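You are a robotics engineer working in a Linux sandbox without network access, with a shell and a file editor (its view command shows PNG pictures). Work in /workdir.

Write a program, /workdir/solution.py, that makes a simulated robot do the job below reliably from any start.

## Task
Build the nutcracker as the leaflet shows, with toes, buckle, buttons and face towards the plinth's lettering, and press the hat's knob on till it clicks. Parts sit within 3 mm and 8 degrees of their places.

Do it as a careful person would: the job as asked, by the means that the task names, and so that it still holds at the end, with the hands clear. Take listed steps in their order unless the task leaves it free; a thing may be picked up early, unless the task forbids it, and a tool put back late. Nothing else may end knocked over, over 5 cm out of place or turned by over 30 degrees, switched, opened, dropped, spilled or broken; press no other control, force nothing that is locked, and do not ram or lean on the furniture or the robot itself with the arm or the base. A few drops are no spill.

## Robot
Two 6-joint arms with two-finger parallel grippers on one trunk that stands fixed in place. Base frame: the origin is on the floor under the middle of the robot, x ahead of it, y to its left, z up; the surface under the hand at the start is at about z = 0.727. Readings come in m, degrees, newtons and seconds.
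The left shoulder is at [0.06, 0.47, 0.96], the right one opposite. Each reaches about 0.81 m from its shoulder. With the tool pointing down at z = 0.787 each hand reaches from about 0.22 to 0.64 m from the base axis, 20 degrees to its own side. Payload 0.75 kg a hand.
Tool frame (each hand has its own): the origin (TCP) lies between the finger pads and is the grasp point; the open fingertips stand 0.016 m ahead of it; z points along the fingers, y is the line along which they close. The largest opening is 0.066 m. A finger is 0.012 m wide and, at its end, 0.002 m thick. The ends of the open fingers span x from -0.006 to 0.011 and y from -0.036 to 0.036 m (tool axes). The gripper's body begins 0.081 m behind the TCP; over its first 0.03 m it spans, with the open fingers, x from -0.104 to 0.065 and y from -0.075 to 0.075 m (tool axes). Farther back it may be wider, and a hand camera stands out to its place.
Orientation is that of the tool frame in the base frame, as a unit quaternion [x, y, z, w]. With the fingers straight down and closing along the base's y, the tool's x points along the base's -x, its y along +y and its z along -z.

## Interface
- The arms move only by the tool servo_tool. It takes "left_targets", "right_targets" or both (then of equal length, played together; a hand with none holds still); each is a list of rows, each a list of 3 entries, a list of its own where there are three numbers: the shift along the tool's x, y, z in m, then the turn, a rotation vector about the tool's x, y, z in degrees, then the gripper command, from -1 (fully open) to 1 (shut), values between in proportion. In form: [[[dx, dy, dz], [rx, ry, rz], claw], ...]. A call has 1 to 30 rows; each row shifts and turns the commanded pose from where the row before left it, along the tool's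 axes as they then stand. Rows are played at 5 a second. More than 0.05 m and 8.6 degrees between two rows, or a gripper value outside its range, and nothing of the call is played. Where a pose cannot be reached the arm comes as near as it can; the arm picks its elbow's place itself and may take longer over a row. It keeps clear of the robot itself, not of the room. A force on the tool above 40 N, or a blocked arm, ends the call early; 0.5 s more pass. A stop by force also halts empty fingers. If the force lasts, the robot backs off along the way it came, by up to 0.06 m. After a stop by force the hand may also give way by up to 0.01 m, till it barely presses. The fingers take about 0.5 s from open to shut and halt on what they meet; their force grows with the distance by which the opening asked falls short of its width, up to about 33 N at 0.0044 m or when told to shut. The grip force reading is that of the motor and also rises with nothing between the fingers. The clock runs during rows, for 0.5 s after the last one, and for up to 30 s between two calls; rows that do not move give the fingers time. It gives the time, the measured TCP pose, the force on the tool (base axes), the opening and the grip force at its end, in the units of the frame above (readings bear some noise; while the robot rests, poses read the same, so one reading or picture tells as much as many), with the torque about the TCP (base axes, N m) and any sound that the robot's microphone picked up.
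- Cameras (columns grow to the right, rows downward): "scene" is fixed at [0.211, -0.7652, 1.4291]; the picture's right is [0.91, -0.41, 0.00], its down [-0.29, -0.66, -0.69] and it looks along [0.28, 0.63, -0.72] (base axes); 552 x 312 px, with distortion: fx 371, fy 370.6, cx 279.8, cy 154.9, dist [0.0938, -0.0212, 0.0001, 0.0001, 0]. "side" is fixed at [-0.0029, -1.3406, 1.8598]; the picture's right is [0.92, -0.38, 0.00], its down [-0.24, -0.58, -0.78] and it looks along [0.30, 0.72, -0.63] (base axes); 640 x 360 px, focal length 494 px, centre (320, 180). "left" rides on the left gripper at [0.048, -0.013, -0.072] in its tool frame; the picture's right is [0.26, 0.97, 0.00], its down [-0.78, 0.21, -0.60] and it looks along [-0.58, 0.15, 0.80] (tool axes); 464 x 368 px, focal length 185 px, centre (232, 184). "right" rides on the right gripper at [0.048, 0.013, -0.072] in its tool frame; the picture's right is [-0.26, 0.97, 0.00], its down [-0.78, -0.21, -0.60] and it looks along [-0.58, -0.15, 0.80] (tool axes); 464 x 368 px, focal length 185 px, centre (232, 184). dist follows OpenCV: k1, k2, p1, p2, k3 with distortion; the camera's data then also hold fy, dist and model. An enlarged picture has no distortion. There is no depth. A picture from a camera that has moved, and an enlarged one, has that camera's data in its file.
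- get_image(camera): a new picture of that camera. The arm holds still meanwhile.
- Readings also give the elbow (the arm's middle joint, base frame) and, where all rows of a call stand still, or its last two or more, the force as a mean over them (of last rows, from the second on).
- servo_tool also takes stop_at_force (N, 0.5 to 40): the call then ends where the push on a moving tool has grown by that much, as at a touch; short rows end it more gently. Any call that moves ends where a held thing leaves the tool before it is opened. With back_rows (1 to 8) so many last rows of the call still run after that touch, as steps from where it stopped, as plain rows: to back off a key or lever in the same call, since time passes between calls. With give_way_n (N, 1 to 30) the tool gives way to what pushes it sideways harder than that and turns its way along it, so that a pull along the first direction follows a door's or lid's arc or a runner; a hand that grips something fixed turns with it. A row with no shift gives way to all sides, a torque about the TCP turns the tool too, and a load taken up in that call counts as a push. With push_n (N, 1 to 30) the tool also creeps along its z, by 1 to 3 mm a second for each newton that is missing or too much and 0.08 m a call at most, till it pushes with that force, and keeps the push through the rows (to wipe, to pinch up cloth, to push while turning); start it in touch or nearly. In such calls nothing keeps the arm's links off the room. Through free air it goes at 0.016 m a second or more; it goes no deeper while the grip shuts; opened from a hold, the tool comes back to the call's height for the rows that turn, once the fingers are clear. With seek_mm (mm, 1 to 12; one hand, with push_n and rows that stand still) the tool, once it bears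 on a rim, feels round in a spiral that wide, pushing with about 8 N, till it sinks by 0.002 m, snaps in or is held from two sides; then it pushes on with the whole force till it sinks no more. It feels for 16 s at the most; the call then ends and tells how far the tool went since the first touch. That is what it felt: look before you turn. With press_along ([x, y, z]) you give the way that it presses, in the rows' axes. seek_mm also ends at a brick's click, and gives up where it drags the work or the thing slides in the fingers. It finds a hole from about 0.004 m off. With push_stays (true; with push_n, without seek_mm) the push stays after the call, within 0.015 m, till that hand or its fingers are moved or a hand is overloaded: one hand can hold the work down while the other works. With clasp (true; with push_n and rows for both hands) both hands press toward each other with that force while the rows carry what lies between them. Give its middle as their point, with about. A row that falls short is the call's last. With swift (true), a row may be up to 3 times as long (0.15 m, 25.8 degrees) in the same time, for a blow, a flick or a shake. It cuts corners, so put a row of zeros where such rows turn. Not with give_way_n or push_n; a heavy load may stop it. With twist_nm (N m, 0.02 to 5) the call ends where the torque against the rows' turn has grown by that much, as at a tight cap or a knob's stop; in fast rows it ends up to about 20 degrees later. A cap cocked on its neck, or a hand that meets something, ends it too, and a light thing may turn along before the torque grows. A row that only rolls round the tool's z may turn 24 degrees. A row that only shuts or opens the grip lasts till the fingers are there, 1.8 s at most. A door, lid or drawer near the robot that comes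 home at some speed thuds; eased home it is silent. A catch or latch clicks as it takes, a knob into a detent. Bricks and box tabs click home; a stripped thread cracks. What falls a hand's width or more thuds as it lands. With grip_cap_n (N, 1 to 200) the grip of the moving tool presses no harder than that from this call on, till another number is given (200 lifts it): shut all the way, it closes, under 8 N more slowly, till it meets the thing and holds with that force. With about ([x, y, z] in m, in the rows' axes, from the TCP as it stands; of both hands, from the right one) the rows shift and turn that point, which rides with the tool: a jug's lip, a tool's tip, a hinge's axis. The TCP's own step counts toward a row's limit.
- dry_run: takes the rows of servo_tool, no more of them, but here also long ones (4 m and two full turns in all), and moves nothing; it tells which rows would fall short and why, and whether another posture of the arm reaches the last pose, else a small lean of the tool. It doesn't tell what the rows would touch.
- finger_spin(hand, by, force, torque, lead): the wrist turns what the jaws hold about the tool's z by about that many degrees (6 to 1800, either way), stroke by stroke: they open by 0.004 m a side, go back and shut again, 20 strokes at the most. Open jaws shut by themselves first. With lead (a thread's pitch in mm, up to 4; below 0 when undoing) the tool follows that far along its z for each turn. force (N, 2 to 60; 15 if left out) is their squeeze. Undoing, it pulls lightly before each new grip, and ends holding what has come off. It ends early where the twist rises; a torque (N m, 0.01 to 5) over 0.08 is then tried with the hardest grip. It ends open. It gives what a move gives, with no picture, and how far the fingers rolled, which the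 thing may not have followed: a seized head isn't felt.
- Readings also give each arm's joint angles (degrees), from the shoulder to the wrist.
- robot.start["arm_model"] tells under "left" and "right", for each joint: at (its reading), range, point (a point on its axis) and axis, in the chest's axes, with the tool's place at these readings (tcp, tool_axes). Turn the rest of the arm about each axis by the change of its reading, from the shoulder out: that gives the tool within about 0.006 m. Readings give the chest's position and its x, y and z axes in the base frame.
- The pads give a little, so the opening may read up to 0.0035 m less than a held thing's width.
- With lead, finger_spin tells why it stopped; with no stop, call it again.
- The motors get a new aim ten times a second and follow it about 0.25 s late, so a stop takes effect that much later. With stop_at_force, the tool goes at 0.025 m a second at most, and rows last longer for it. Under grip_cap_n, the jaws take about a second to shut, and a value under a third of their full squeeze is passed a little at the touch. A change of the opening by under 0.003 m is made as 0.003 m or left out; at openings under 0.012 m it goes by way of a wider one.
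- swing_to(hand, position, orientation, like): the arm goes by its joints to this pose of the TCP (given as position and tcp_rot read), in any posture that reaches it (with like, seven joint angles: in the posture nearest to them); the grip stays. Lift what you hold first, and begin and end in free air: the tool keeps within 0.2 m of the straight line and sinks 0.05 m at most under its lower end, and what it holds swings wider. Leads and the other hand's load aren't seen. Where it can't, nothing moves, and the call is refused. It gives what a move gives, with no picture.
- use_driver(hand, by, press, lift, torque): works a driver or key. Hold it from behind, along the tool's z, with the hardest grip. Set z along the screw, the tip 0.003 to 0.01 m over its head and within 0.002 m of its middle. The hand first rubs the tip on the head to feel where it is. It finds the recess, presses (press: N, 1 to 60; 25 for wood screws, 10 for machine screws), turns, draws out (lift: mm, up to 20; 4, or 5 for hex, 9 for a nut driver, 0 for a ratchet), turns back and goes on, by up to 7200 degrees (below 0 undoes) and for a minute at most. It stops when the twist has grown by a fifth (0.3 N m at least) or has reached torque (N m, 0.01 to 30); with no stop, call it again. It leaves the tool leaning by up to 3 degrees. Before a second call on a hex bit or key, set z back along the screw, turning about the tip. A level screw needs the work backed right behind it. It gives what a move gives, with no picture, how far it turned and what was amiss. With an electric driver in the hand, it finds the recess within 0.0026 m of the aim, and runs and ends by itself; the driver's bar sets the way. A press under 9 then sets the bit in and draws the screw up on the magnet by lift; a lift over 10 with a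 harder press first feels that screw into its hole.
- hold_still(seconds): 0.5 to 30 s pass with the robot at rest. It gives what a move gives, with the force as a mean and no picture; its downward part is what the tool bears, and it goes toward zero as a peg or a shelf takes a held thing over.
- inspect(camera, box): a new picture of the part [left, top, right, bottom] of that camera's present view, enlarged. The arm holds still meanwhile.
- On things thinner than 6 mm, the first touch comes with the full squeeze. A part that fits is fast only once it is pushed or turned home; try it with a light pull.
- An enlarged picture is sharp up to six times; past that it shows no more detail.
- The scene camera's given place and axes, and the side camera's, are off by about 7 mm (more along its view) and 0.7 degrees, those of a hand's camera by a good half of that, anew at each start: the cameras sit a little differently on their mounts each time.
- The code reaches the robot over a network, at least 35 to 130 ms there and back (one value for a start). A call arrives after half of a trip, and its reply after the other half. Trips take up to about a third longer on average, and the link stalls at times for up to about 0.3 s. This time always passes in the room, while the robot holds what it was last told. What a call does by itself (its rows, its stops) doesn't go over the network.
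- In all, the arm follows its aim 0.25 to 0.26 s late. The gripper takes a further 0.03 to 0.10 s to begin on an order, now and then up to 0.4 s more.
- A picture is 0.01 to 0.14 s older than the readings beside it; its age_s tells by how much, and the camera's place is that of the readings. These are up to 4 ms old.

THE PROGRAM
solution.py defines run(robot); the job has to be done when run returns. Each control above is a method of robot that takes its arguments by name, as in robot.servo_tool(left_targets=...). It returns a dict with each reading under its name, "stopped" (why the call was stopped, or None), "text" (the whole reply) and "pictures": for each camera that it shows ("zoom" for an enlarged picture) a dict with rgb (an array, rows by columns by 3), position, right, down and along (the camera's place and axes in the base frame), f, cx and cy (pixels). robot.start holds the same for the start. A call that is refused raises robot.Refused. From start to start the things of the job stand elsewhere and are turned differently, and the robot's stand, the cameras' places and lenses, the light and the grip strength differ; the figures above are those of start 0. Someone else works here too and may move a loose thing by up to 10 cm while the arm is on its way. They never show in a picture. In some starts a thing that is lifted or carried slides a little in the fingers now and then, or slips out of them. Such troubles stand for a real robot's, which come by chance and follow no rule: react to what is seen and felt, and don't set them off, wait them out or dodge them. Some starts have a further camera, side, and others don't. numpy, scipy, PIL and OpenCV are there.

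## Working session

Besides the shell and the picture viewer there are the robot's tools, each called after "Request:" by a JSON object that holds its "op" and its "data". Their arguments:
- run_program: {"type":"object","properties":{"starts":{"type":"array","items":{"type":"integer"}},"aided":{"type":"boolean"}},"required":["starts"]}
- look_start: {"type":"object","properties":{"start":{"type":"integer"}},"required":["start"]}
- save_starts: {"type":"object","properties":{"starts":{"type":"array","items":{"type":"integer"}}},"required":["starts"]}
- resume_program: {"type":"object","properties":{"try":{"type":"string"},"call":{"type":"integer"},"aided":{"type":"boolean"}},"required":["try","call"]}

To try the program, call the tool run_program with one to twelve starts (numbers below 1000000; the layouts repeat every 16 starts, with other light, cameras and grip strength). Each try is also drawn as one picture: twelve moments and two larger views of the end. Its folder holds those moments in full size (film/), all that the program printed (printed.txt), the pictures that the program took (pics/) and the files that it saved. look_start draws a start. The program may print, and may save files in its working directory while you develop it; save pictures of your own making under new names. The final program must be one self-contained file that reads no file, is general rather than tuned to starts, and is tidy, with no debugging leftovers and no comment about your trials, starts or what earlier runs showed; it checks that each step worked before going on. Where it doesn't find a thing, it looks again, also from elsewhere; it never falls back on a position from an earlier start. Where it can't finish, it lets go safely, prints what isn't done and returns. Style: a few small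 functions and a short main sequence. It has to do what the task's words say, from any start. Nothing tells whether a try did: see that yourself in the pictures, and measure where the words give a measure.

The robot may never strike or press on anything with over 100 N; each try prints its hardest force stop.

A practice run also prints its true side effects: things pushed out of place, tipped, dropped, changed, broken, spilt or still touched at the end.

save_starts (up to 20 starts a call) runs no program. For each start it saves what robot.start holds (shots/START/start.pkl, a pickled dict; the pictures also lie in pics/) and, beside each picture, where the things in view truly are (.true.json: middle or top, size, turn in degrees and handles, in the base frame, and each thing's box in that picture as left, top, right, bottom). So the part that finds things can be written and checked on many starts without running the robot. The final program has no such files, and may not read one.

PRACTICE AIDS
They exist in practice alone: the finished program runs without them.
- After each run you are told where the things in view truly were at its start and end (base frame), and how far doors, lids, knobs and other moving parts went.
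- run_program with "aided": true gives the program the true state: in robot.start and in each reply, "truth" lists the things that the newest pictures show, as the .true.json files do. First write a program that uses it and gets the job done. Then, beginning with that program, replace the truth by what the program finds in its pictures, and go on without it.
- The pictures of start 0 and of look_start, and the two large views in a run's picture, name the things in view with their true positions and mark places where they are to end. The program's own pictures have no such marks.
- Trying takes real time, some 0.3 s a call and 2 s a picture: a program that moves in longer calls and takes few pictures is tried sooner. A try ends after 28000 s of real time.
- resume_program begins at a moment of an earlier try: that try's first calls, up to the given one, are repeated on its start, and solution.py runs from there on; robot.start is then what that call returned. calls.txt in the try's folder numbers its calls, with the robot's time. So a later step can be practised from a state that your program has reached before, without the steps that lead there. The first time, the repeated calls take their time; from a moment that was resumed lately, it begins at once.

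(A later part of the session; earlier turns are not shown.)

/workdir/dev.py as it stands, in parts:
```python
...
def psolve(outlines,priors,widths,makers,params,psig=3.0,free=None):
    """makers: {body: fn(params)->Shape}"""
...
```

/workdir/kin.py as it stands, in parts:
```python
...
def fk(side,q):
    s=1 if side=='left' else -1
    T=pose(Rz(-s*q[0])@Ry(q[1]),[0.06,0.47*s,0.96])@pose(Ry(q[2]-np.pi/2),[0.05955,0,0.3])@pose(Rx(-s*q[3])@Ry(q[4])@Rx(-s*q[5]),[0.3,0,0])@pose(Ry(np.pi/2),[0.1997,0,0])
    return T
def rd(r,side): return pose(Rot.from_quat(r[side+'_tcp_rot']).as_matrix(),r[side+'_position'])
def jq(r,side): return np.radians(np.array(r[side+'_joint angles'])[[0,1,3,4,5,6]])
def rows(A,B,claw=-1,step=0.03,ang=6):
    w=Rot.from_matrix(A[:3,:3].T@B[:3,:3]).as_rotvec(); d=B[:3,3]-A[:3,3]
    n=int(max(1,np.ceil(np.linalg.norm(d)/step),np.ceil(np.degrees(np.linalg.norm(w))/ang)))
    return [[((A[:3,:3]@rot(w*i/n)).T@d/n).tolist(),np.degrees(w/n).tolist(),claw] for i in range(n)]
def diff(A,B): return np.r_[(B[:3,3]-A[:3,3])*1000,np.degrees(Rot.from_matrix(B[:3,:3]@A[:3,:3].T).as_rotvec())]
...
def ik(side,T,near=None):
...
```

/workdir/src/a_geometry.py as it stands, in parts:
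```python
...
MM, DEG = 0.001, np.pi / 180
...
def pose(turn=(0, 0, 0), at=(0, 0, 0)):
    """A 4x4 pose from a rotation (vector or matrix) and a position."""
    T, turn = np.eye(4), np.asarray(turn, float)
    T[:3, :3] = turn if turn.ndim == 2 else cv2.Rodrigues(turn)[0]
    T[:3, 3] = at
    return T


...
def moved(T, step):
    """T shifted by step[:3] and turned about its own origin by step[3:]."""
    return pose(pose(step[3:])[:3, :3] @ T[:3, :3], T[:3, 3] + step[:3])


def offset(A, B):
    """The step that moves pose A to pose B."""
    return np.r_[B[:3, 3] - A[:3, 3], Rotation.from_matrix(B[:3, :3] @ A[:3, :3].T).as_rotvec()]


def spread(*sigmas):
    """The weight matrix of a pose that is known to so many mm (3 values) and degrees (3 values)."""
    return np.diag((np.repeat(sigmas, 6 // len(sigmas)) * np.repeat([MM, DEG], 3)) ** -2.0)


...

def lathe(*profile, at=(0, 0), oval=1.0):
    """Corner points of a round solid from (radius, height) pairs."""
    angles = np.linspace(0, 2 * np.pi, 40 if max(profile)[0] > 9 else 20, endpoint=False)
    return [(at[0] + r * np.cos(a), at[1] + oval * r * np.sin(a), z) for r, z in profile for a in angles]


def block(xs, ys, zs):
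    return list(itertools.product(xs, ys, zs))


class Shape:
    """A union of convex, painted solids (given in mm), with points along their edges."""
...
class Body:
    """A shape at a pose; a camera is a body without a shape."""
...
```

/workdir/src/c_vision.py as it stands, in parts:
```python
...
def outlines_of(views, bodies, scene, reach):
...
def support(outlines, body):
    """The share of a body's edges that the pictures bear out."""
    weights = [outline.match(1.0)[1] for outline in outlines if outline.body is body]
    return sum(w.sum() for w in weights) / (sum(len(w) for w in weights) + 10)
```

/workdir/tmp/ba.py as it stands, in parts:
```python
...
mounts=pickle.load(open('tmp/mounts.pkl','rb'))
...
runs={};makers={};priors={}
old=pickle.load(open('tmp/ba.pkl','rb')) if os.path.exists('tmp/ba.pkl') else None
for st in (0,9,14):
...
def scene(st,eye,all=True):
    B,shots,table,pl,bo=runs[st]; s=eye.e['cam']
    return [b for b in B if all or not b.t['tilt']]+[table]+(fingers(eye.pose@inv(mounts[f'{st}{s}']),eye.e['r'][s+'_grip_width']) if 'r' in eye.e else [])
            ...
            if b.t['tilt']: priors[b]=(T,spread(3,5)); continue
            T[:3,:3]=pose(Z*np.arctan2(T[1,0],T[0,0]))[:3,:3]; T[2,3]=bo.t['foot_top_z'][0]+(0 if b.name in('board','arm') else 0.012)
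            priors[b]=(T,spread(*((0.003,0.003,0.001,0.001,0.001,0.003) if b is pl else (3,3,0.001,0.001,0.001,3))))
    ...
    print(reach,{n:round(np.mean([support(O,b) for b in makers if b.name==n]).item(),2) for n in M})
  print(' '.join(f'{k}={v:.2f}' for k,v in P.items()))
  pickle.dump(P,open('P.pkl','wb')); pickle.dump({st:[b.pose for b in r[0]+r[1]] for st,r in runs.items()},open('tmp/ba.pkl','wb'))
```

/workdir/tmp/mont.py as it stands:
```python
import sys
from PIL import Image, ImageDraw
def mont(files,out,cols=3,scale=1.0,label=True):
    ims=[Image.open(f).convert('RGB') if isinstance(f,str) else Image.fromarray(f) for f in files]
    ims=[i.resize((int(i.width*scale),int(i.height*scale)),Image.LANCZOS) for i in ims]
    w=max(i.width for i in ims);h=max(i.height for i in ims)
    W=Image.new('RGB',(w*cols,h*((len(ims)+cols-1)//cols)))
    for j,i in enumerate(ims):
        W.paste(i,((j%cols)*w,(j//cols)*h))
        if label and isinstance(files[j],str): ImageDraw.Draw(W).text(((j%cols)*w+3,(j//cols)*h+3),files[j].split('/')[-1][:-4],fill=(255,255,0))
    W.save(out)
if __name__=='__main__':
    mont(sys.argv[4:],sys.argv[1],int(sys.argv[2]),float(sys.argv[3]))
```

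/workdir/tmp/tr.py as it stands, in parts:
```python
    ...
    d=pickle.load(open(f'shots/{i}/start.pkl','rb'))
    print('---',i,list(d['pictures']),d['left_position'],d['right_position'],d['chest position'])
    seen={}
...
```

View /workdir/tmp/a.png

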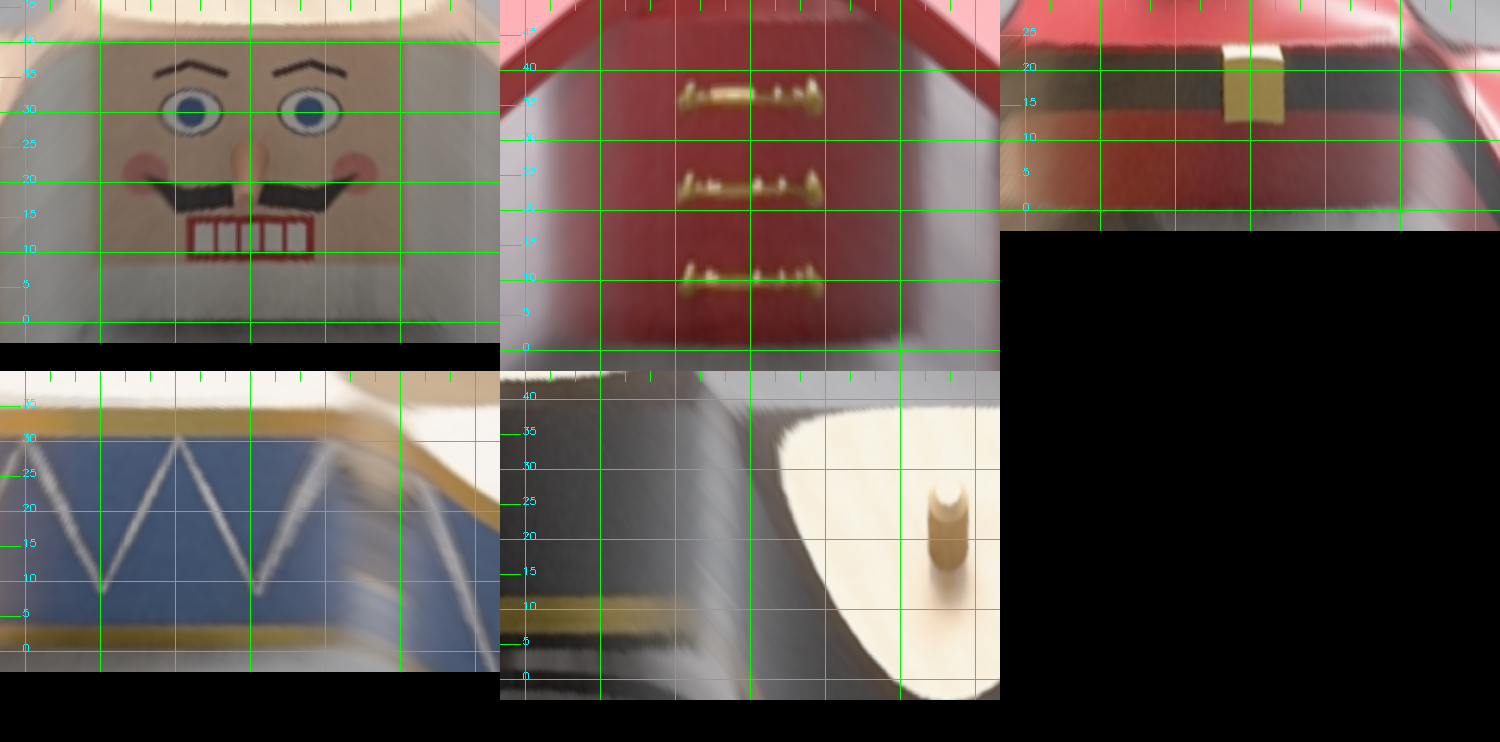

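```bash
cd /workdir && python3 - <<'E'
s=open('src/a_geometry.py').read()
old=s[s.index("def lathe"):s.index("def block")]
new='''def lathe(*profile, at=(0, 0), oval=1.0, arc=(0, 360)):
    """Corner points of a round solid from (radius, height) pairs; arc is in degrees from the front (-y)."""
    count = int(np.ceil((arc[1] - arc[0]) / (9 if max(profile)[0] > 9 else 18)))
    angles = np.linspace(*arc, count + 1) * DEG
    return [(at[0] + r * np.sin(a), at[1] - oval * r * np.cos(a), z) for r, z in profile for a in angles]


'''
open('src/a_geometry.py','w').write(s.replace(old,new))
E
cat > pm.py <<'E'
from dev import *
P=dict(pl_x=85,pl_y=60,pl_e=0.5,pl_dx=14,pl_dy=10,pl_r=3,pl_c=1.5,pl_cz=1.5,pl_h=125,pl_rx=55,pl_ry=-25,pl_rr=17.1,pl_t=30,bd_x=330,bd_y=150,
 bo_r=11.7,bo_cr=12.5,bo_cz=36,bo_h=42,bo_hr=3.2,bo_tr=9,bo_ty=-18,bo_th=13,
 le_r=11.5,le_h=40,le_c=0.8,le_hr=3.2,
 sk_a=29,sk_b=21,sk_h=24.5,sk_z0=14.5,sk_z1=23.5,sk_bw=6,sk_by=22.3,sk_b0=14,sk_b1=23,sk_tx=10,sk_ty=6,sk_th=35,
 ch_a=26,ch_b=20,ch_h=47,ch_t=55,ch_x=52,ch_y=12.7,ch_c=6,ch_hx=39,ch_hr=7.7,ch_rr=8.7,ch_pr=5,ch_ph=67,ch_pc=1,
 ar_r=7.4,ar_cr=11,ar_z0=62,ar_z1=74,ar_h=78,ar_tr=7,ar_w=11.6,ar_g=16.5,
 he_r=21,he_h=42,he_pr=5,he_ph=52,he_nz=23.4,he_ny=27.5,he_hr=5.2,he_c=1,
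 ha_r=22,ha_br=24,ha_bz=3.3,ha_h=41,ha_tr=20,ha_g0=6.8,ha_g1=12,ha_pr=3,ha_ph=49,ha_c=2,ha_pc=1,
 dr_r=16,dr_z0=4,dr_z1=31,dr_z2=35,dr_h=36,dr_tr=15.5,
 kn_r0=7.5,kn_z2=13,kn_r2=8,kn_r3=6.2,kn_r4=2,kn_h=23,kn_hr=3)
if os.path.exists('P.pkl'): P.update(pickle.load(open('P.pkl','rb')))
def peg(r,z0,z1,c=1,cz=None,at=(0,0)): return ('wood',lathe((r,z0),(r,z1-(cz or c)),(r-c,z1),at=at))
def disc(paint,r,z0,z1,**k): return (paint,lathe((r,z0),(r,z1),**k))
M=dict(
plinth=lambda p:Shape(2,('green',block((-p['pl_x'],p['pl_x']),(-p['pl_y'],p['pl_y']),(0,p['pl_t']))),*[peg(p['pl_r'],p['pl_t'],p['pl_h'],p['pl_c'],p['pl_cz'],(s*p['pl_dx'],p['pl_dy'])) for s in (1,-1)],disc('wood',p['pl_rr'],20,p['pl_t']+.02,at=(p['pl_rx'],p['pl_ry']))),
board=lambda p:Shape(5,('grey',block((-p['bd_x'],p['bd_x']),(-p['bd_y'],p['bd_y']),(0,12)))),
boot=lambda p:Shape(1,disc('black',p['bo_r'],0,p['bo_cz']+1),disc('gold',p['bo_cr'],p['bo_cz'],p['bo_h']),disc('hole',p['bo_hr'],-.02,p['bo_h']+.02),
   ('black',sum((lathe((p['bo_tr'],0),(p['bo_tr'],p['bo_th']-3),(p['bo_tr']-.3,p['bo_th']-1.8),(p['bo_tr']-.9,p['bo_th']-.9),(p['bo_tr']-1.8,p['bo_th']-.3),(p['bo_tr']-3,p['bo_th']),at=(0,y)) for y in (0,p['bo_ty'])),[]))),
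leg=lambda p:Shape(1,('white',lathe((p['le_r']-p['le_c'],0),(p['le_r'],p['le_c']),(p['le_r'],p['le_h']-p['le_c']),(p['le_r']-p['le_c'],p['le_h']))),disc('hole',p['le_hr'],-.02,p['le_h']+.02)),
skirt=lambda p:Shape(1,('red',lathe((p['sk_a'],0),(p['sk_a'],p['sk_z1']),(p['sk_a']-4,p['sk_h']),oval=p['sk_b']/p['sk_a'])),disc('black',p['sk_a']+.1,p['sk_z0'],p['sk_z1'],oval=(p['sk_b']+.1)/(p['sk_a']+.1)),
   ('gold',block((-p['sk_bw'],p['sk_bw']),(-p['sk_by'],-15),(p['sk_b0'],p['sk_b1']))),('wood',block((-p['sk_tx'],p['sk_tx']),(-p['sk_ty'],p['sk_ty']),(p['sk_h'],p['sk_th'])))),
chest=lambda p:Shape(1,disc('red',p['ch_a'],0,p['ch_h'],oval=p['ch_b']/p['ch_a']),*[disc('gold',p['ch_a']+.7,z-.8,z+.8,oval=p['ch_b']/p['ch_a'],arc=(-28,28)) for z in (10,23,36)],
   ('red',block((-p['ch_x'],p['ch_x']),(p['ch_c']-p['ch_y'],p['ch_y']-p['ch_c']),(p['ch_h'],p['ch_t']))+block((p['ch_c']-p['ch_x'],p['ch_x']-p['ch_c']),(-p['ch_y'],p['ch_y']),(p['ch_h'],p['ch_t']))),
   *[disc('wood',p['ch_rr'],p['ch_h']+1,p['ch_t']+.02,at=(s*p['ch_hx'],0)) for s in (1,-1)],*[disc('none',p['ch_hr'],p['ch_h']-.02,p['ch_t']+.04,at=(s*p['ch_hx'],0)) for s in (1,-1)],peg(p['ch_pr'],p['ch_t'],p['ch_ph'],p['ch_pc'])),
arm=lambda p:Shape(1,disc('white',p['ar_r'],0,p['ar_w']),disc('gold',p['ar_r'],p['ar_w'],p['ar_g']),disc('red',p['ar_r'],p['ar_g'],p['ar_z0']),('gold',lathe((p['ar_cr'],p['ar_z0']),(p['ar_cr'],p['ar_z1']),(p['ar_tr'],p['ar_h'])))),
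head=lambda p:Shape(1,disc('white',p['he_r'],p['he_c'],p['he_h']-p['he_c']),disc('wood',p['he_r']-p['he_c'],0,p['he_h']),peg(p['he_pr'],p['he_h'],p['he_ph'],p['ch_pc']),disc('hole',p['he_hr'],-.04,5),
   disc('skin',p['he_r']+.1,8.5,p['he_h']-p['he_c'],arc=(-63,63)),*[disc(c,p['he_r']+.2,*z,arc=sorted(s*np.array(a))) for c,z,a in (('black',(16.3,19.6),(5,32)),('blue',(28.3,32.3),(18.5,28.5))) for s in (1,-1)],('skin',[(x,-z,y+p['he_nz']) for x,y,z in lathe((3,20),(1.7,p['he_ny']))])),
hat=lambda p:Shape(1,('black',lathe((p['ha_r'],1),(p['ha_r'],p['ha_h']-p['ha_c']),(p['ha_tr'],p['ha_h']))),disc('black',p['ha_br'],0,p['ha_bz']),disc('gold',p['ha_r']+.2,p['ha_g0'],p['ha_g1']),disc('wood',p['ha_tr'],30,p['ha_h']+.02),peg(p['ha_pr'],p['ha_h'],p['ha_ph'],p['ha_pc'])),
drum=lambda p:Shape(1,disc('gold',p['dr_r'],0,p['dr_z0']),disc('blue',p['dr_r']-.3,2,33),disc('gold',p['dr_r'],p['dr_z1'],p['dr_z2']),disc('white',p['dr_tr'],33,p['dr_h'])),
knob=lambda p:Shape(0.8,('gold',lathe((p['kn_r0'],0),(p['kn_r2'],1),(p['kn_r2'],p['kn_z2']),(p['kn_r3'],17),(p['kn_r4'],p['kn_h']))),disc('hole',p['kn_hr'],-.02,5)))
def finger(s):
    f=lambda pts:[(x-2.35,s*y,z) for x,y,z in pts]
    return Shape(1.5,('black',f(block((1,11),(0,1.5),(16,))+block((-18.8,21.5),(5.6,26),(-38,)))),('black',f([(x,(16-z)/54*5.6+d,z) for x,z in ((4.7,-1.6),(-8.4,-37.5),(11.6,-37.5)) for d in (-0.02,1)])))
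def root(s): return Shape(9,('black',[(17.6+12*np.cos(a),s*y,-51.5+12*np.sin(a)) for a in np.arange(12)*np.pi/6 for y in (5,27)]+block((-20.4,20.6),(s*4,s*25),(-37,))+block((-29.4,),(s*5,s*27),(-55,-75))))
FS=[(finger(1),1),(finger(-1),-1),(root(1),1),(root(-1),-1)]
def fingers(T,w): return [Body(S,T@pose(at=s*Y*w/2)) for S,s in FS]
E
mv P.pkl P_old.pkl
cat > tmp/ba2.py <<'E'
import sys; sys.path.insert(0,'/workdir/tmp'); reaches=sys.argv[1:]; sys.argv=sys.argv[:1]
from ba import *
from scipy.optimize import least_squares
for k in mounts: mounts[k][0,3]-=2.35*MM
def kinfit(st):
    B,shots,table,pl,bo=runs[st]; E=[e for e in shots if 'r' in e.e]
    for e in E:
        s=e.e['cam']; e.q=kin.ik(s,kin.rd(e.e['r'],s))
        if e.q is None or e.q[2]<25*DEG: e.q=kin.jq(e.e['r'],s)
    def pred(x,e):
        s=e.e['cam']; y=x[6:18] if s=='left' else x[18:]
        return moved(pose(at=pl.pose[:3,3]),x[:6]*np.repeat([MM,DEG],3))@pose(at=-pl.pose[:3,3])@kin.fk(s,e.q+y[:6]*DEG)@pose(y[9:]*DEG*.1,y[6:9]*MM)@mounts[f'{st}{s}']
    def res(x): return np.r_[np.concatenate([kin.diff(pred(x,e)@pose(at=Z*.12),e.pose@pose(at=Z*.12))*[1,1,1,3,3,3] for e in E]),x*np.r_[[.01]*12,[.3]*6,[.01]*6,[.3]*6]]
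    x=least_squares(res,np.zeros(30),method='lm',max_nfev=100).x; x=least_squares(res,x,loss='cauchy',f_scale=0.5,max_nfev=6).x
    R=np.array([kin.diff(pred(x,e),e.pose) for e in E])
    for e in E: e.pred=pred(x,e)
    return x,np.median(np.abs(R),0)*1.48
for it,reach in enumerate(map(float,reaches)):
    O=[];priors={}
    for st,(B,shots,table,pl,bo) in runs.items():
        x,r=kinfit(st)
        if it==len(reaches)-1: print(st,r,x[:6],'\n',x[6:].reshape(2,-1),shots[5].e['r']['chest position'],shots[5].e['r']['chest axes'])
        for b in B:
            T=b.pose.copy()
            if b.t['tilt']: priors[b]=(T,spread(3,5)); continue
            T[:3,:3]=pose(Z*np.arctan2(T[1,0],T[0,0]))[:3,:3]; T[2,3]=bo.t['foot_top_z'][0]+(0 if b.name in('board','arm') else 0.012)
            priors[b]=(T,spread(3,3,0.001,0.001,0.001,3))
        for eye in shots:
            priors[eye]=(eye.read,spread(10,3))
            if 'r' in eye.e:
                priors[eye]=(eye.pred,spread(0.1,0.02))
                if np.abs(kin.diff(eye.pred,eye.pose)).max()>1.5: eye.pose=eye.pred
            O+=outlines_of(eye.views[1:],[b for b in B if not b.t['tilt'] or b.name=='knob'],scene(st,eye),reach*MM)+outlines_of(eye.views[:1],[pl,bo],scene(st,eye),reach*MM)
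    sg=psolve(O,priors,reach*MM*np.geomspace(1,.3,4),makers,P,psig=0.3)
    print(reach,{n:round(np.mean([support(O,b) for b in makers if b.name==n]).item(),2) for n in M})
print(' '.join(f'{k}={v:.2f}' for k,v in P.items()))
pickle.dump(P,open('P.pkl','wb')); pickle.dump({st:[b.pose for b in r[0]+r[1]] for st,r in runs.items()},open('tmp/ba.pkl','wb'))
E
time ./py tmp/ba2.py 1 0.7 0.5 0.5 0.4 0.4 0.3 0.3 | tail -12
```

```text
0.3 {'plinth': 0.74, 'board': 0.82, 'boot': 0.62, 'leg': 0.51, 'skirt': 0.72, 'chest': 0.73, 'arm': 0.74, 'head': 0.4, 'hat': 0.64, 'drum': 0.25, 'knob': 0.75}
0 [0.14 0.11 0.11 0.02 0.03 0.03] [-0.63  3.08  1.48 -0.1  -0.16  0.36] 
 [[ 0.19  0.12 -0.    0.41 -1.34  2.93 -0.15 -0.12 -0.29  0.4   0.25 -0.  ]
 [ 0.19  0.18  0.09 -1.68  0.19 -1.6   0.1   0.36  0.16  1.1   0.24 -0.  ]] [0.0001, -0.0001, 0.96] [[1.0, 0.0, 0.0], [0.0, 1.0, 0.0], [0.0, 0.0, 1.0]]
9 [0.21 0.18 0.14 0.03 0.03 0.03] [-1.71  0.81  0.51  0.22 -0.13  0.43] 
 [[ 0.43 -0.06  0.33 -0.82 -1.49 -0.75  0.21  0.33 -0.6  -0.64 -0.09  0.  ]
 [-1.51  0.2  -0.59  3.51  1.43 -2.82 -0.34 -0.68 -1.62  0.05  1.93 -0.  ]] [-0.0001, 0.0, 0.9599] [[1.0, 0.0, 0.0], [0.0, 1.0, 0.0], [0.0, 0.0, 1.0]]
14 [0.15 0.22 0.13 0.04 0.03 0.03] [-1.87  3.2   1.35  0.03 -0.18  0.67] 
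 [[ 1.9   0.37 -0.01 -4.25 -1.67 -1.2   0.34 -0.71  0.19 -2.2   0.49  0.  ]
 [ 0.62  0.29 -0.14 -2.69  0.19 -0.28 -0.01  0.45  0.51  0.7   0.23 -0.  ]] [0.0001, -0.0001, 0.96] [[1.0, 0.0, 0.0], [0.0, 1.0, 0.0], [0.0, 0.0, 1.0]]
0.3 {'plinth': 0.74, 'board': 0.82, 'boot': 0.62, 'leg': 0.5, 'skirt': 0.72, 'chest': 0.73, 'arm': 0.75, 'head': 0.4, 'hat': 0.64, 'drum': 0.25, 'knob': 0.74}
pl_x=84.95 pl_y=59.88 pl_e=0.50 pl_dx=14.03 pl_dy=10.00 pl_r=2.98 pl_c=0.87 pl_cz=1.25 pl_h=124.94 pl_rx=55.12 pl_ry=-24.96 pl_rr=17.12 pl_t=29.60 bd_x=330.16 bd_y=149.92 bo_r=11.77 bo_cr=12.52 bo_cz=36.16 bo_h=41.73 bo_hr=3.11 bo_tr=7.98 bo_ty=-18.81 bo_th=12.14 le_r=11.60 le_h=39.74 le_c=0.87 le_hr=3.13 sk_a=28.93 sk_b=20.86 sk_h=24.07 sk_z0=14.44 sk_z1=23.38 sk_bw=6.00 sk_by=22.29 sk_b0=14.16 sk_b1=22.67 sk_tx=9.90 sk_ty=5.88 sk_th=34.43 ch_a=25.71 ch_b=19.81 ch_h=46.92 ch_t=54.66 ch_x=51.90 ch_y=12.74 ch_c=6.34 ch_hx=39.09 ch_hr=7.67 ch_rr=8.72 ch_pr=5.03 ch_ph=66.90 ch_pc=1.15 ar_r=7.38 ar_cr=10.99 ar_z0=61.88 ar_z1=73.82 ar_h=77.94 ar_tr=7.07 ar_w=11.68 ar_g=16.57 he_r=21.05 he_h=41.02 he_pr=4.90 he_ph=51.59 he_nz=23.28 he_ny=27.38 he_hr=5.20 he_c=0.09 ha_r=21.95 ha_br=23.88 ha_bz=3.36 ha_h=40.75 ha_tr=20.12 ha_g0=6.85 ha_g1=12.08 ha_pr=3.02 ha_ph=48.72 ha_c=2.06 ha_pc=1.22 dr_r=15.96 dr_z0=3.69 dr_z1=30.63 dr_z2=34.69 dr_h=34.35 dr_tr=15.32 kn_r0=6.95 kn_z2=13.49 kn_r2=7.93 kn_r3=6.55 kn_r4=1.95 kn_h=23.00 kn_hr=3.66
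real	2m54.066s
user	2m52.309s
sys	0m1.662s
```

```bash
cd /workdir && cat > tmp/t9.py <<'E'
import pickle
D=pickle.load(open('runs/008_start0/log.pkl','rb')); e=D['log'][5]
print({k:v for k,v in e['r'].items() if k not in('truth','text') and 'right' not in k}); print({k:v for k,v in e['pics'][0].items() if k!='rgb'}); print({k:v for k,v in e['pics'][1].items() if k!='rgb'}); print(e['r']['text'][:300])
E
./py tmp/t9.py; for r in 004 005 006; do echo $r; ls runs/${r}_start0; head -c 1500 runs/${r}_start0/printed.txt; done
```

```text
{'stopped': None, 'time': 29.3, 'left_position': [0.3703, 0.0224, 0.932], 'left_tcp_rot': [0.033, 0.976, -0.172, 0.13], 'left_wrist_force': [4.9, -5.8, -0.2], 'left_mean force': [4.21, -5.97, -0.58], 'left_torque': [0.16, 0.09, -0.02], 'left_grip_width': 0.0, 'left_grasp_force': 25.6, 'left_joint angles': [55.3, 24.0, 0.0, 84.8, -0.2, 46.3, 51.5], 'left_elbow': [0.1599, 0.3251, 1.2101], "left joints allow a turn about the tool's z of": [220.0, -120.0], 'chest position': [0.0001, -0.0001, 0.96], 'chest axes': [[1.0, 0.0, 0.0], [0.0, 1.0, 0.0], [0.0, 0.0, 1.0]], 'pictures': {}}
{'position': array([0.304 , 0.037 , 0.9895]), 'right': array([-0.1405,  0.9122, -0.3848]), 'down': array([0.6265, 0.3828, 0.6789]), 'along': array([ 0.7667, -0.1456, -0.6253]), 'f': 185.2, 'cx': 232.0, 'cy': 184.0, 'age_s': 0.05}
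{'position': array([0.304 , 0.037 , 0.9895]), 'right': array([-0.1405,  0.9122, -0.3848]), 'down': array([0.6265, 0.3828, 0.6789]), 'along': array([ 0.7667, -0.1456, -0.6253]), 'f': 408.7, 'cx': 273.4, 'cy': 334.0, 'age_s': 0.019}
time: 29.3
left_position: [0.3703, 0.0224, 0.932]
left_tcp_rot: [0.033, 0.976, -0.172, 0.13]
left_wrist_force: [4.9, -5.8, -0.2]
left_mean force: [4.21, -5.97, -0.58]
left_torque: [0.16, 0.09, -0.02]
left_grip_width: 0.0
left_grasp_force: 25.6
left_joint angles: [55.3, 24.0, 0.0, 84.8, -0.2, 46.3, 5
004
calls.txt
film
film.png
pics
printed.txt
solution.py
green plinth [349.5, 110.0] 6.11 times; it has an f, cx and cy of its own {'position': array([ 0.2796, -0.2453,  1.1539]), 'right': array([ 0.2546,  0.967 , -0.011 ]), 'down': array([ 0.7827, -0.1994,  0.5896]), 'along': array([ 0.5679, -0.1587, -0.8077]), 'f': 1130.9, 'cx': -485.4, 'cy': 635.8, 'age_s': 0.042, 'rgb': (368, 464, 3)}
white leg [420.5, 113.5] 6.11 times; it has an f, cx and cy of its own {'position': array([ 0.2796, -0.2453,  1.1539]), 'right': array([ 0.2546,  0.967 , -0.011 ]), 'down': array([ 0.7827, -0.1994,  0.5896]), 'along': array([ 0.5679, -0.1587, -0.8077]), 'f': 1130.9, 'cx': -918.8, 'cy': 614.4, 'age_s': 0.046, 'rgb': (368, 464, 3)}
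black boot [408.0, 135.0] 6.11 times; it has an f, cx and cy of its own {'position': array([ 0.2796, -0.2453,  1.1539]), 'right': array([ 0.2546,  0.967 , -0.011 ]), 'down': array([ 0.7827, -0.1994,  0.5896]), 'along': array([ 0.5679, -0.1587, -0.8077]), 'f': 1130.9, 'cx': -842.5, 'cy': 483.2, 'age_s': 0.039, 'rgb': (368, 464, 3)}
red chest [270.0, 175.0] 6.11 times; it has an f, cx and cy of its own {'position': array([ 0.2796, -0.2453,  1.1539]), 'right': array([ 0.2546,  0.967 , -0.011 ]), 'down': array([ 0.7827, -0.1994,  0.5896]), 'along': array([ 0.5679, -0.1587, -0.8077]), 'f': 1130.9, 'cx': 0.0, 'cy': 238.9, 'age_s': 0.042, 'rgb': (368, 464, 3)}
red arm [140.0, 53.5] 6.11 times; it has an f, cx and cy of its own {'position': array([ 0.2796, -0.2453,  1.1539]), 'right': array([ 0.2546,  0.967 , -0.011 ]), 'down': a005
calls.txt
film
film.png
pics
printed.txt
solution.py
big 2.4 1.2s pos [ 476.8 -151.7  918.3] err [-3.2  -1.7  -1.7  -0.32  0.51 -0.24] fk [ 0.   -0.12 -0.03] [37.9 22.6 89.1 -1.9 46.1  4.7] [-4.3, -4.0, -0.1] None []
zero 3.1 0.4s pos [ 478.  -150.7  918.3] err [-2.   -0.7  -1.7  -0.22  0.4   0.03] fk [ 0.2   0.09 -0.48] [37.9 22.7 88.9 -1.9 46.   4.6] [-3.8, -3.7, 0.5] None []
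zero 3.9 0.4s pos [ 478.  -150.7  918.3] err [-2.   -0.7  -1.7  -0.22  0.4   0.03] fk [ 0.2   0.09 -0.48] [37.9 22.7 88.9 -1.9 46.   4.6] [-5.2, -3.1, 0.4] None []
zero 4.7 0.4s pos [ 478.  -150.7  918.3] err [-2.   -0.7  -1.7  -0.22  0.4   0.03] fk [ 0.2   0.09 -0.48] [37.9 22.7 88.9 -1.9 46.   4.6] [-3.9, -2.4, -0.2] None []
2-1 5.5 0.4s pos [ 478.  -150.7  918.3] err [-2.   -0.7  -0.7  -0.22  0.4   0.03] fk [0.25 0.13 0.43] [37.9 22.8 88.9 -1.9 46.   4.6] [-5.2, -3.8, 0.0] None []
2-1 6.2 0.6s pos [ 478.5 -150.3  918.3] err [-1.5  -0.3   0.3  -0.15  0.18  0.01] fk [ 0.01 -0.08  0.03] [37.9 22.8 88.9 -1.9 45.7  4.6] [-1.8, -2.0, 1.2] None []
2-1 7.0 0.4s pos [ 478.5 -149.8  917.9] err [-1.5   0.2   0.9  -0.15  0.18  0.01] fk [-0.24  0.21 -0.5 ] [37.9 22.8 88.9 -1.9 45.6  4.6] [-2.5, -2.6, 0.9] None []
2-1 7.8 0.4s pos [ 479.5 -149.6  918.1] err [-0.5   0.4   2.1   0.03 -0.02  0.05] fk [ 0.26  0.01 -0.57] [37.9 22.8 88.9 -1.9 45.4  4.5] [-1.5, -1.0, 2.0] None []
2-1 8.5 0.4s pos [ 479.6 -149.6  918.2] err [-0.4   0.4   3.2   0.03 -0.02  0.05] fk [ 0.36  0.01 -0.47] [37.9 22.8 88.9 -1.9 45.4  4.5] [-0.9, -0.8, 1.4] None []
2-1 9.3 0.4s pos [ 479.9 -149.3006
calls.txt
film
film.png
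log.pkl
pics
printed.txt
solution.py
```

```bash
cd /workdir && cat > solution.py <<'E'
import sys,time,pickle; sys.path.insert(0,'/workdir')
from kin import *
def run(robot):
    st=robot.start; s='left'; Q=[np.radians(np.array(st['arm_model'][s]['at'])[[0,1,3,4,5,6]])]; log=[]
    def go(qs,tag,idle=1):
        R=[]
        for q in qs:
            n=int(np.ceil(np.abs(q-Q[0]).max()/0.04+1e-6)); Ts=[fk(s,Q[0]+(q-Q[0])*i/n) for i in range(n+1)]
            R+=sum((rows(a,b,-1,0.045,8) for a,b in zip(Ts,Ts[1:])),[]); Q[0]=q
        R+=[[[0,0,0],[0,0,0],-1]]*idle
        for i in range(0,len(R),30): r=robot.servo_tool(**{s+'_targets':R[i:i+30]})
        log.append((tag,Q[0],ik(s,rd(r,s)),r[s+'_wrist_force'],r[s+'_torque'],r.get(s+'_mean force'))); return r
    q0=np.radians([50,25,70,10,65,30])
    go([q0],'go')
    for d,n in ((0.04,40),(-0.04,70),(0.04,60)):
        for i in range(n): go([Q[0]+np.radians(d)],'stair')
    rng=np.random.default_rng(0)
    for i in range(16):
        q=q0+np.radians(rng.uniform(-2,2,6)); w=np.radians([.24,1.6,.8,.5,.5,.6])
        go([q+w*a*(-1)**k for k,a in enumerate(np.linspace(1.1,0.2,12)) for _ in range(2)]+[q],'dither')
    for i in range(16):
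        q=q0+np.radians(rng.uniform(-2,2,6)); w=np.radians([.24,1.6,.8,.5,.5,.6])
        go([q-np.radians(3)]*3+[q-np.radians(a) for a in np.geomspace(1.5,0.03,12)]+[q],'slow')
    pickle.dump(log,open('log.pkl','wb'))
E
```

```text
(no output)
```

Request:
{"op": "run_program", "data": {"starts": [0], "aided": true}}

```text
start 0: the program ran to its end; ended at 360 s after 219 calls; force stops 0; side effects: none; picture: runs/010_start0/film.png
truly, at the start (base frame, m): green plinth middle [0.448, -0.062, 0.801], turned -98.0 degrees; black boot middle [0.615, 0.224, 0.76], turned 9.0 degrees; white leg middle [0.469, 0.086, 0.759], turned -98.0 degrees; black boot middle [0.515, 0.076, 0.76], turned -3.0 degrees; white leg middle [0.333, 0.151, 0.759], turned -113.0 degrees; belted coat skirt middle [0.622, 0.148, 0.756], turned -21.0 degrees; red chest middle [0.542, -0.226, 0.772], turned -164.0 degrees; red arm middle [0.252, -0.418, 0.766], turned -154.0 degrees; red arm middle [0.582, -0.322, 0.766], turned 20.0 degrees; painted head middle [0.396, -0.197, 0.765], turned 39.0 degrees; tall black hat middle [0.308, -0.144, 0.763], turned 136.0 degrees; blue drum middle [0.554, 0.251, 0.757], turned -44.0 degrees; gold hat knob middle [0.355, -0.054, 0.747], turned -75.0 degrees; grey project board middle [0.448, -0.062, 0.733], turned -98.0 degrees
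truly, at the end (base frame, m): green plinth middle [0.448, -0.062, 0.801], turned -98.0 degrees; black boot middle [0.615, 0.224, 0.76], turned 9.0 degrees; white leg middle [0.469, 0.086, 0.759], turned -98.0 degrees; black boot middle [0.515, 0.076, 0.76], turned -3.0 degrees; white leg middle [0.333, 0.151, 0.759], turned -113.0 degrees; belted coat skirt middle [0.622, 0.148, 0.756], turned -21.0 degrees; red chest middle [0.542, -0.226, 0.772], turned -164.0 degrees; red arm middle [0.252, -0.418, 0.766], turned -154.0 degrees; red arm middle [0.582, -0.322, 0.766], turned 20.0 degrees; painted head middle [0.396, -0.197, 0.765], turned 39.0 degrees; tall black hat middle [0.308, -0.144, 0.763], turned 136.0 degrees; blue drum middle [0.554, 0.251, 0.757], turned -44.0 degrees; gold hat knob middle [0.355, -0.054, 0.747], turned -75.0 degrees; grey project board middle [0.448, -0.062, 0.733], turned -98.0 degrees
```

```bash
cd /workdir && cat > tmp/t9.py <<'E'
from dev import *
L=pickle.load(open('runs/010_start0/log.pkl','rb'))
S=[l for l in L if l[0]=='stair']; c=np.degrees([l[1] for l in S]); a=np.degrees([l[2] for l in S])
im=np.full((600,1200,3),255,np.uint8)
for j in range(6):
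    o=np.array([400*(j%3)+200,300*(j//3)+150]); P=np.c_[(c[:,j]-c[:,j].mean())*120,-(a[:,j]-a[:,j].mean())*110]+o
    cv2.polylines(im,[P.astype(np.int32)],False,(0,0,0),1,cv2.LINE_AA)
    for p in P: cv2.circle(im,tuple(p.astype(int).tolist()),1,(0,0,255),-1)
cv2.imwrite('tmp/a.png',im)
for tag in('dither','slow'):
    e=np.degrees([l[1]-l[2] for l in L if l[0]==tag]); print(tag,e.mean(0),e.std(0),np.std([kin.diff(kin.fk('left',l[1]),kin.fk('left',l[2])) for l in L if l[0]==tag],0))
tau=[]
for l in S:
    J=np.array([offset(kin.fk('left',l[2]),kin.fk('left',l[2]+1e-5*e))/1e-5 for e in np.eye(6)]); tau.append(J@np.r_[l[3],l[4]])
tau=np.array(tau)
for j in range(6):
    k=np.polyfit((c-a)[:,j]*DEG,tau[:,j],1); print(j,k,np.std(tau[:,j]-np.polyval(k,(c-a)[:,j]*DEG)).round(3))
E
./py tmp/t9.py
```

```text
dither [-0.01 -0.72  0.61  0.03 -0.34 -0.16] [0.1  0.2  0.28 0.12 0.22 0.16] [0.79 0.88 1.46 0.1  0.14 0.11]
slow [ 0.04  0.02  0.89  0.24 -0.2  -0.21] [0.06 0.09 0.16 0.11 0.16 0.14] [0.48 0.42 0.92 0.14 0.11 0.1 ]
0 [-19.29  -0.02] 0.292
1 [-44.82  -0.19] 0.499
2 [35.82 -0.22] 0.935
3 [-4.74 -0.02] 0.107
4 [-63.28  -0.32] 0.547
5 [-3.27 -0.01] 0.026
```

View /workdir/tmp/a.png

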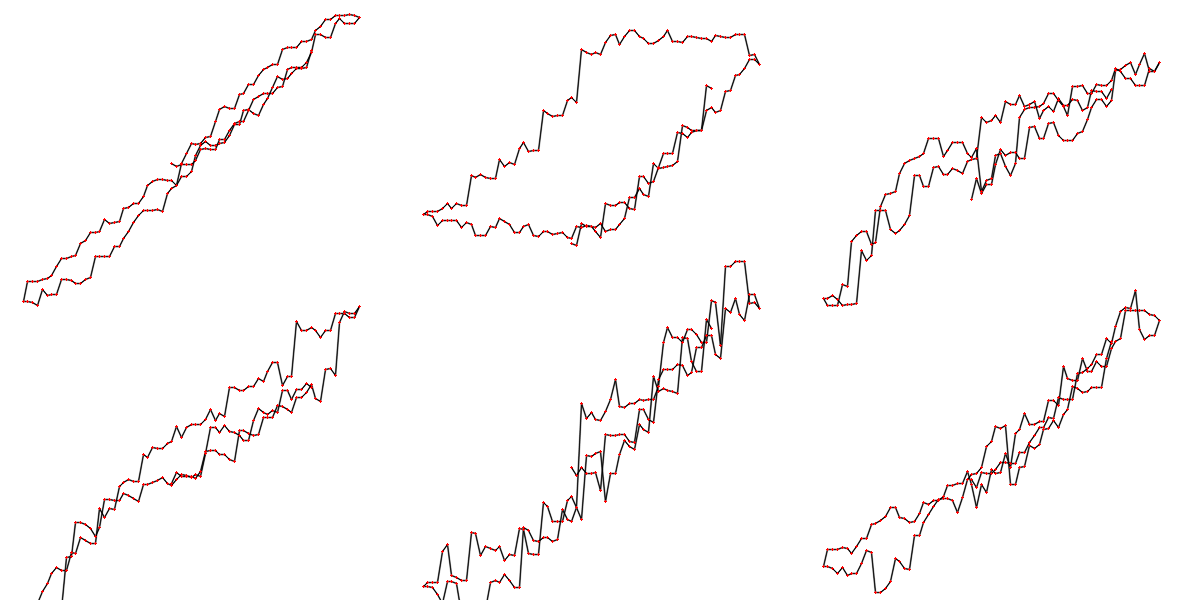

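```bash
cd /workdir && sed -n 3,6p runs/010_start0/calls.txt | cut -c1-400; cat >> tmp/t9.py <<'E'
im=np.full((900,1400,3),255,np.uint8)
for j in range(6):
    o=np.array([700*(j%2)+10,300*(j//2)+150]); x=np.arange(len(c))*4
    for y,col in (((c-a)[:,j]*100,(0,0,0)),(-tau[:,j]/np.abs(tau[:,j]).max()*120,(0,0,255)),((a[:,j]-a[:,j].mean())*60,(255,0,0))):
        cv2.polylines(im,[(np.c_[x,-y]+o).astype(np.int32)],False,col,1,cv2.LINE_AA)
    cv2.line(im,tuple(o.tolist()),tuple((o+[680,0]).tolist()),(180,180,180)); cv2.putText(im,f'{j} max {np.abs(tau[:,j]).max():.2f}',tuple((o+[0,-130]).tolist()),0,0.5,(0,0,0))
cv2.imwrite('tmp/a.png',im)
E
./py tmp/t9.py >/dev/null
```

```text
3 6.1 s servo_tool
4 7.1 s servo_tool
5 8.1 s servo_tool
6 9.0 s servo_tool
```

View /workdir/tmp/a.png

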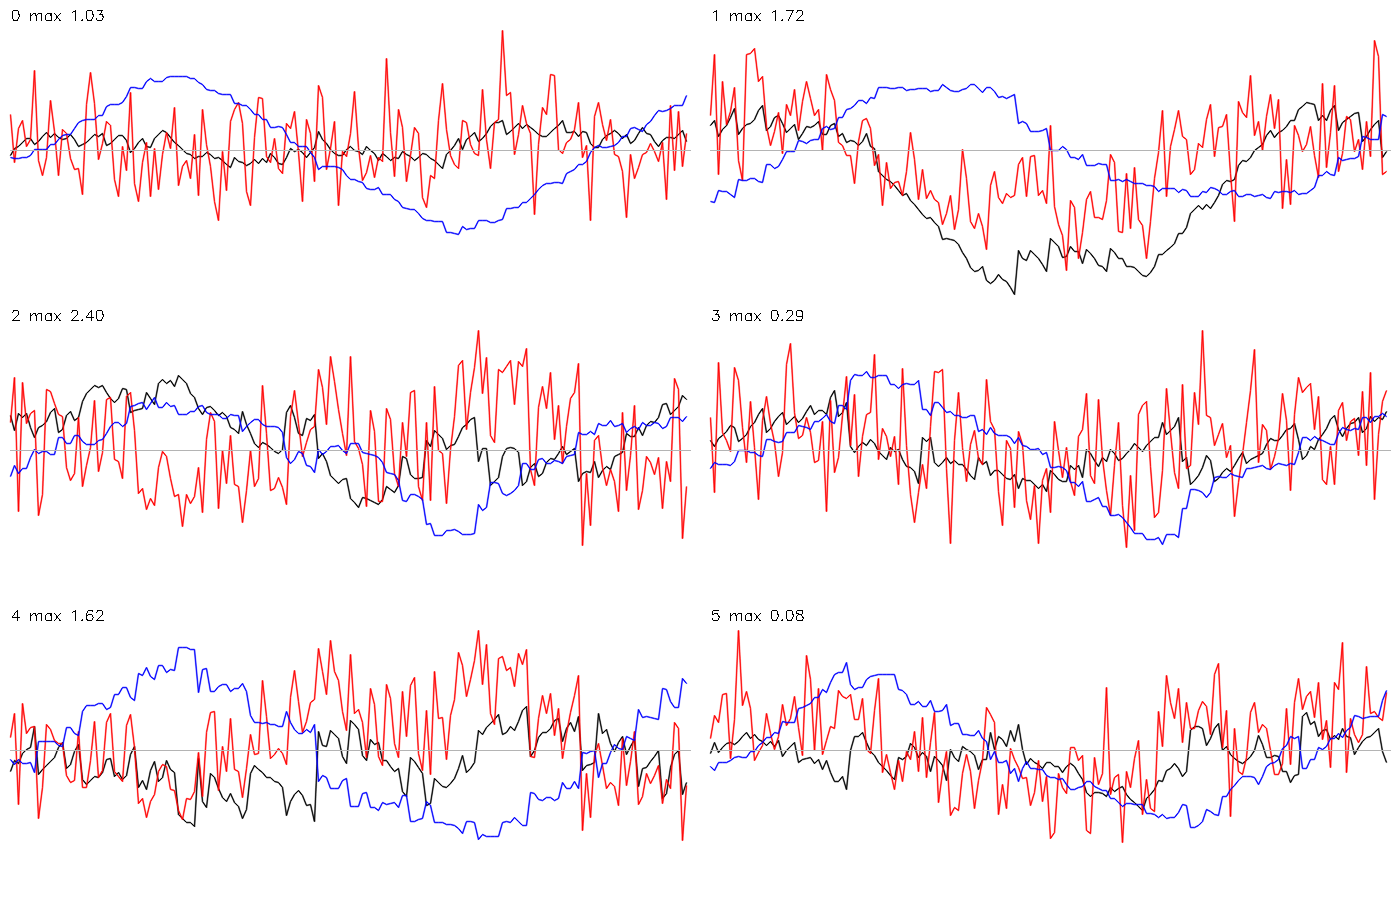

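```bash
cd /workdir && python3 - <<'E'
s=open('solution.py').read()
s=s[:s.index("    for d,n in")]+'''    for i in range(12): go([],'zero',2)
    for i in range(12): go([Q[0]+1e-6],'tiny')
    for j in (0,1,2,4,5):
        for i in range(24): go([Q[0]+np.radians(0.08 if j!=1 else 0.16)*np.eye(6)[j]*(1 if i<10 else -1)],'j%d'%j)
    pickle.dump(log,open('log.pkl','wb'))
'''
open('solution.py','w').write(s)
E
cat > tmp/t9.py <<'E'
from dev import *
L=pickle.load(open(sorted(glob.glob('runs/*/log.pkl'))[-1],'rb'))
for a,b in zip(L,L[1:]):
    if b[0]!='j5' and b[0]!='j2': print(b[0],np.degrees(b[2]-a[2]),kin.diff(kin.fk('left',a[2]),kin.fk('left',b[2]))[:3])
E
```

```text
(no output)
```

Request:
{"op": "run_program", "data": {"starts": [0], "aided": true}}

```text
start 0: the program ran to its end; ended at 144 s after 145 calls; force stops 0; side effects: none; picture: runs/011_start0/film.png
truly, at the start (base frame, m): green plinth middle [0.448, -0.062, 0.801], turned -98.0 degrees; black boot middle [0.615, 0.224, 0.76], turned 9.0 degrees; white leg middle [0.469, 0.086, 0.759], turned -98.0 degrees; black boot middle [0.515, 0.076, 0.76], turned -3.0 degrees; white leg middle [0.333, 0.151, 0.759], turned -113.0 degrees; belted coat skirt middle [0.622, 0.148, 0.756], turned -21.0 degrees; red chest middle [0.542, -0.226, 0.772], turned -164.0 degrees; red arm middle [0.252, -0.418, 0.766], turned -154.0 degrees; red arm middle [0.582, -0.322, 0.766], turned 20.0 degrees; painted head middle [0.396, -0.197, 0.765], turned 39.0 degrees; tall black hat middle [0.308, -0.144, 0.763], turned 136.0 degrees; blue drum middle [0.554, 0.251, 0.757], turned -44.0 degrees; gold hat knob middle [0.355, -0.054, 0.747], turned -75.0 degrees; grey project board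 middle [0.448, -0.062, 0.733], turned -98.0 degrees
truly, at the end (base frame, m): green plinth middle [0.448, -0.062, 0.801], turned -98.0 degrees; black boot middle [0.615, 0.224, 0.76], turned 9.0 degrees; white leg middle [0.469, 0.086, 0.759], turned -98.0 degrees; black boot middle [0.515, 0.076, 0.76], turned -3.0 degrees; white leg middle [0.333, 0.151, 0.759], turned -113.0 degrees; belted coat skirt middle [0.622, 0.148, 0.756], turned -21.0 degrees; red chest middle [0.542, -0.226, 0.772], turned -164.0 degrees; red arm middle [0.252, -0.418, 0.766], turned -154.0 degrees; red arm middle [0.582, -0.322, 0.766], turned 20.0 degrees; painted head middle [0.396, -0.197, 0.765], turned 39.0 degrees; tall black hat middle [0.308, -0.144, 0.763], turned 136.0 degrees; blue drum middle [0.554, 0.251, 0.757], turned -44.0 degrees; gold hat knob middle [0.355, -0.054, 0.747], turned -75.0 degrees; grey project board middle [0.448, -0.062, 0.733], turned -98.0 degrees
```

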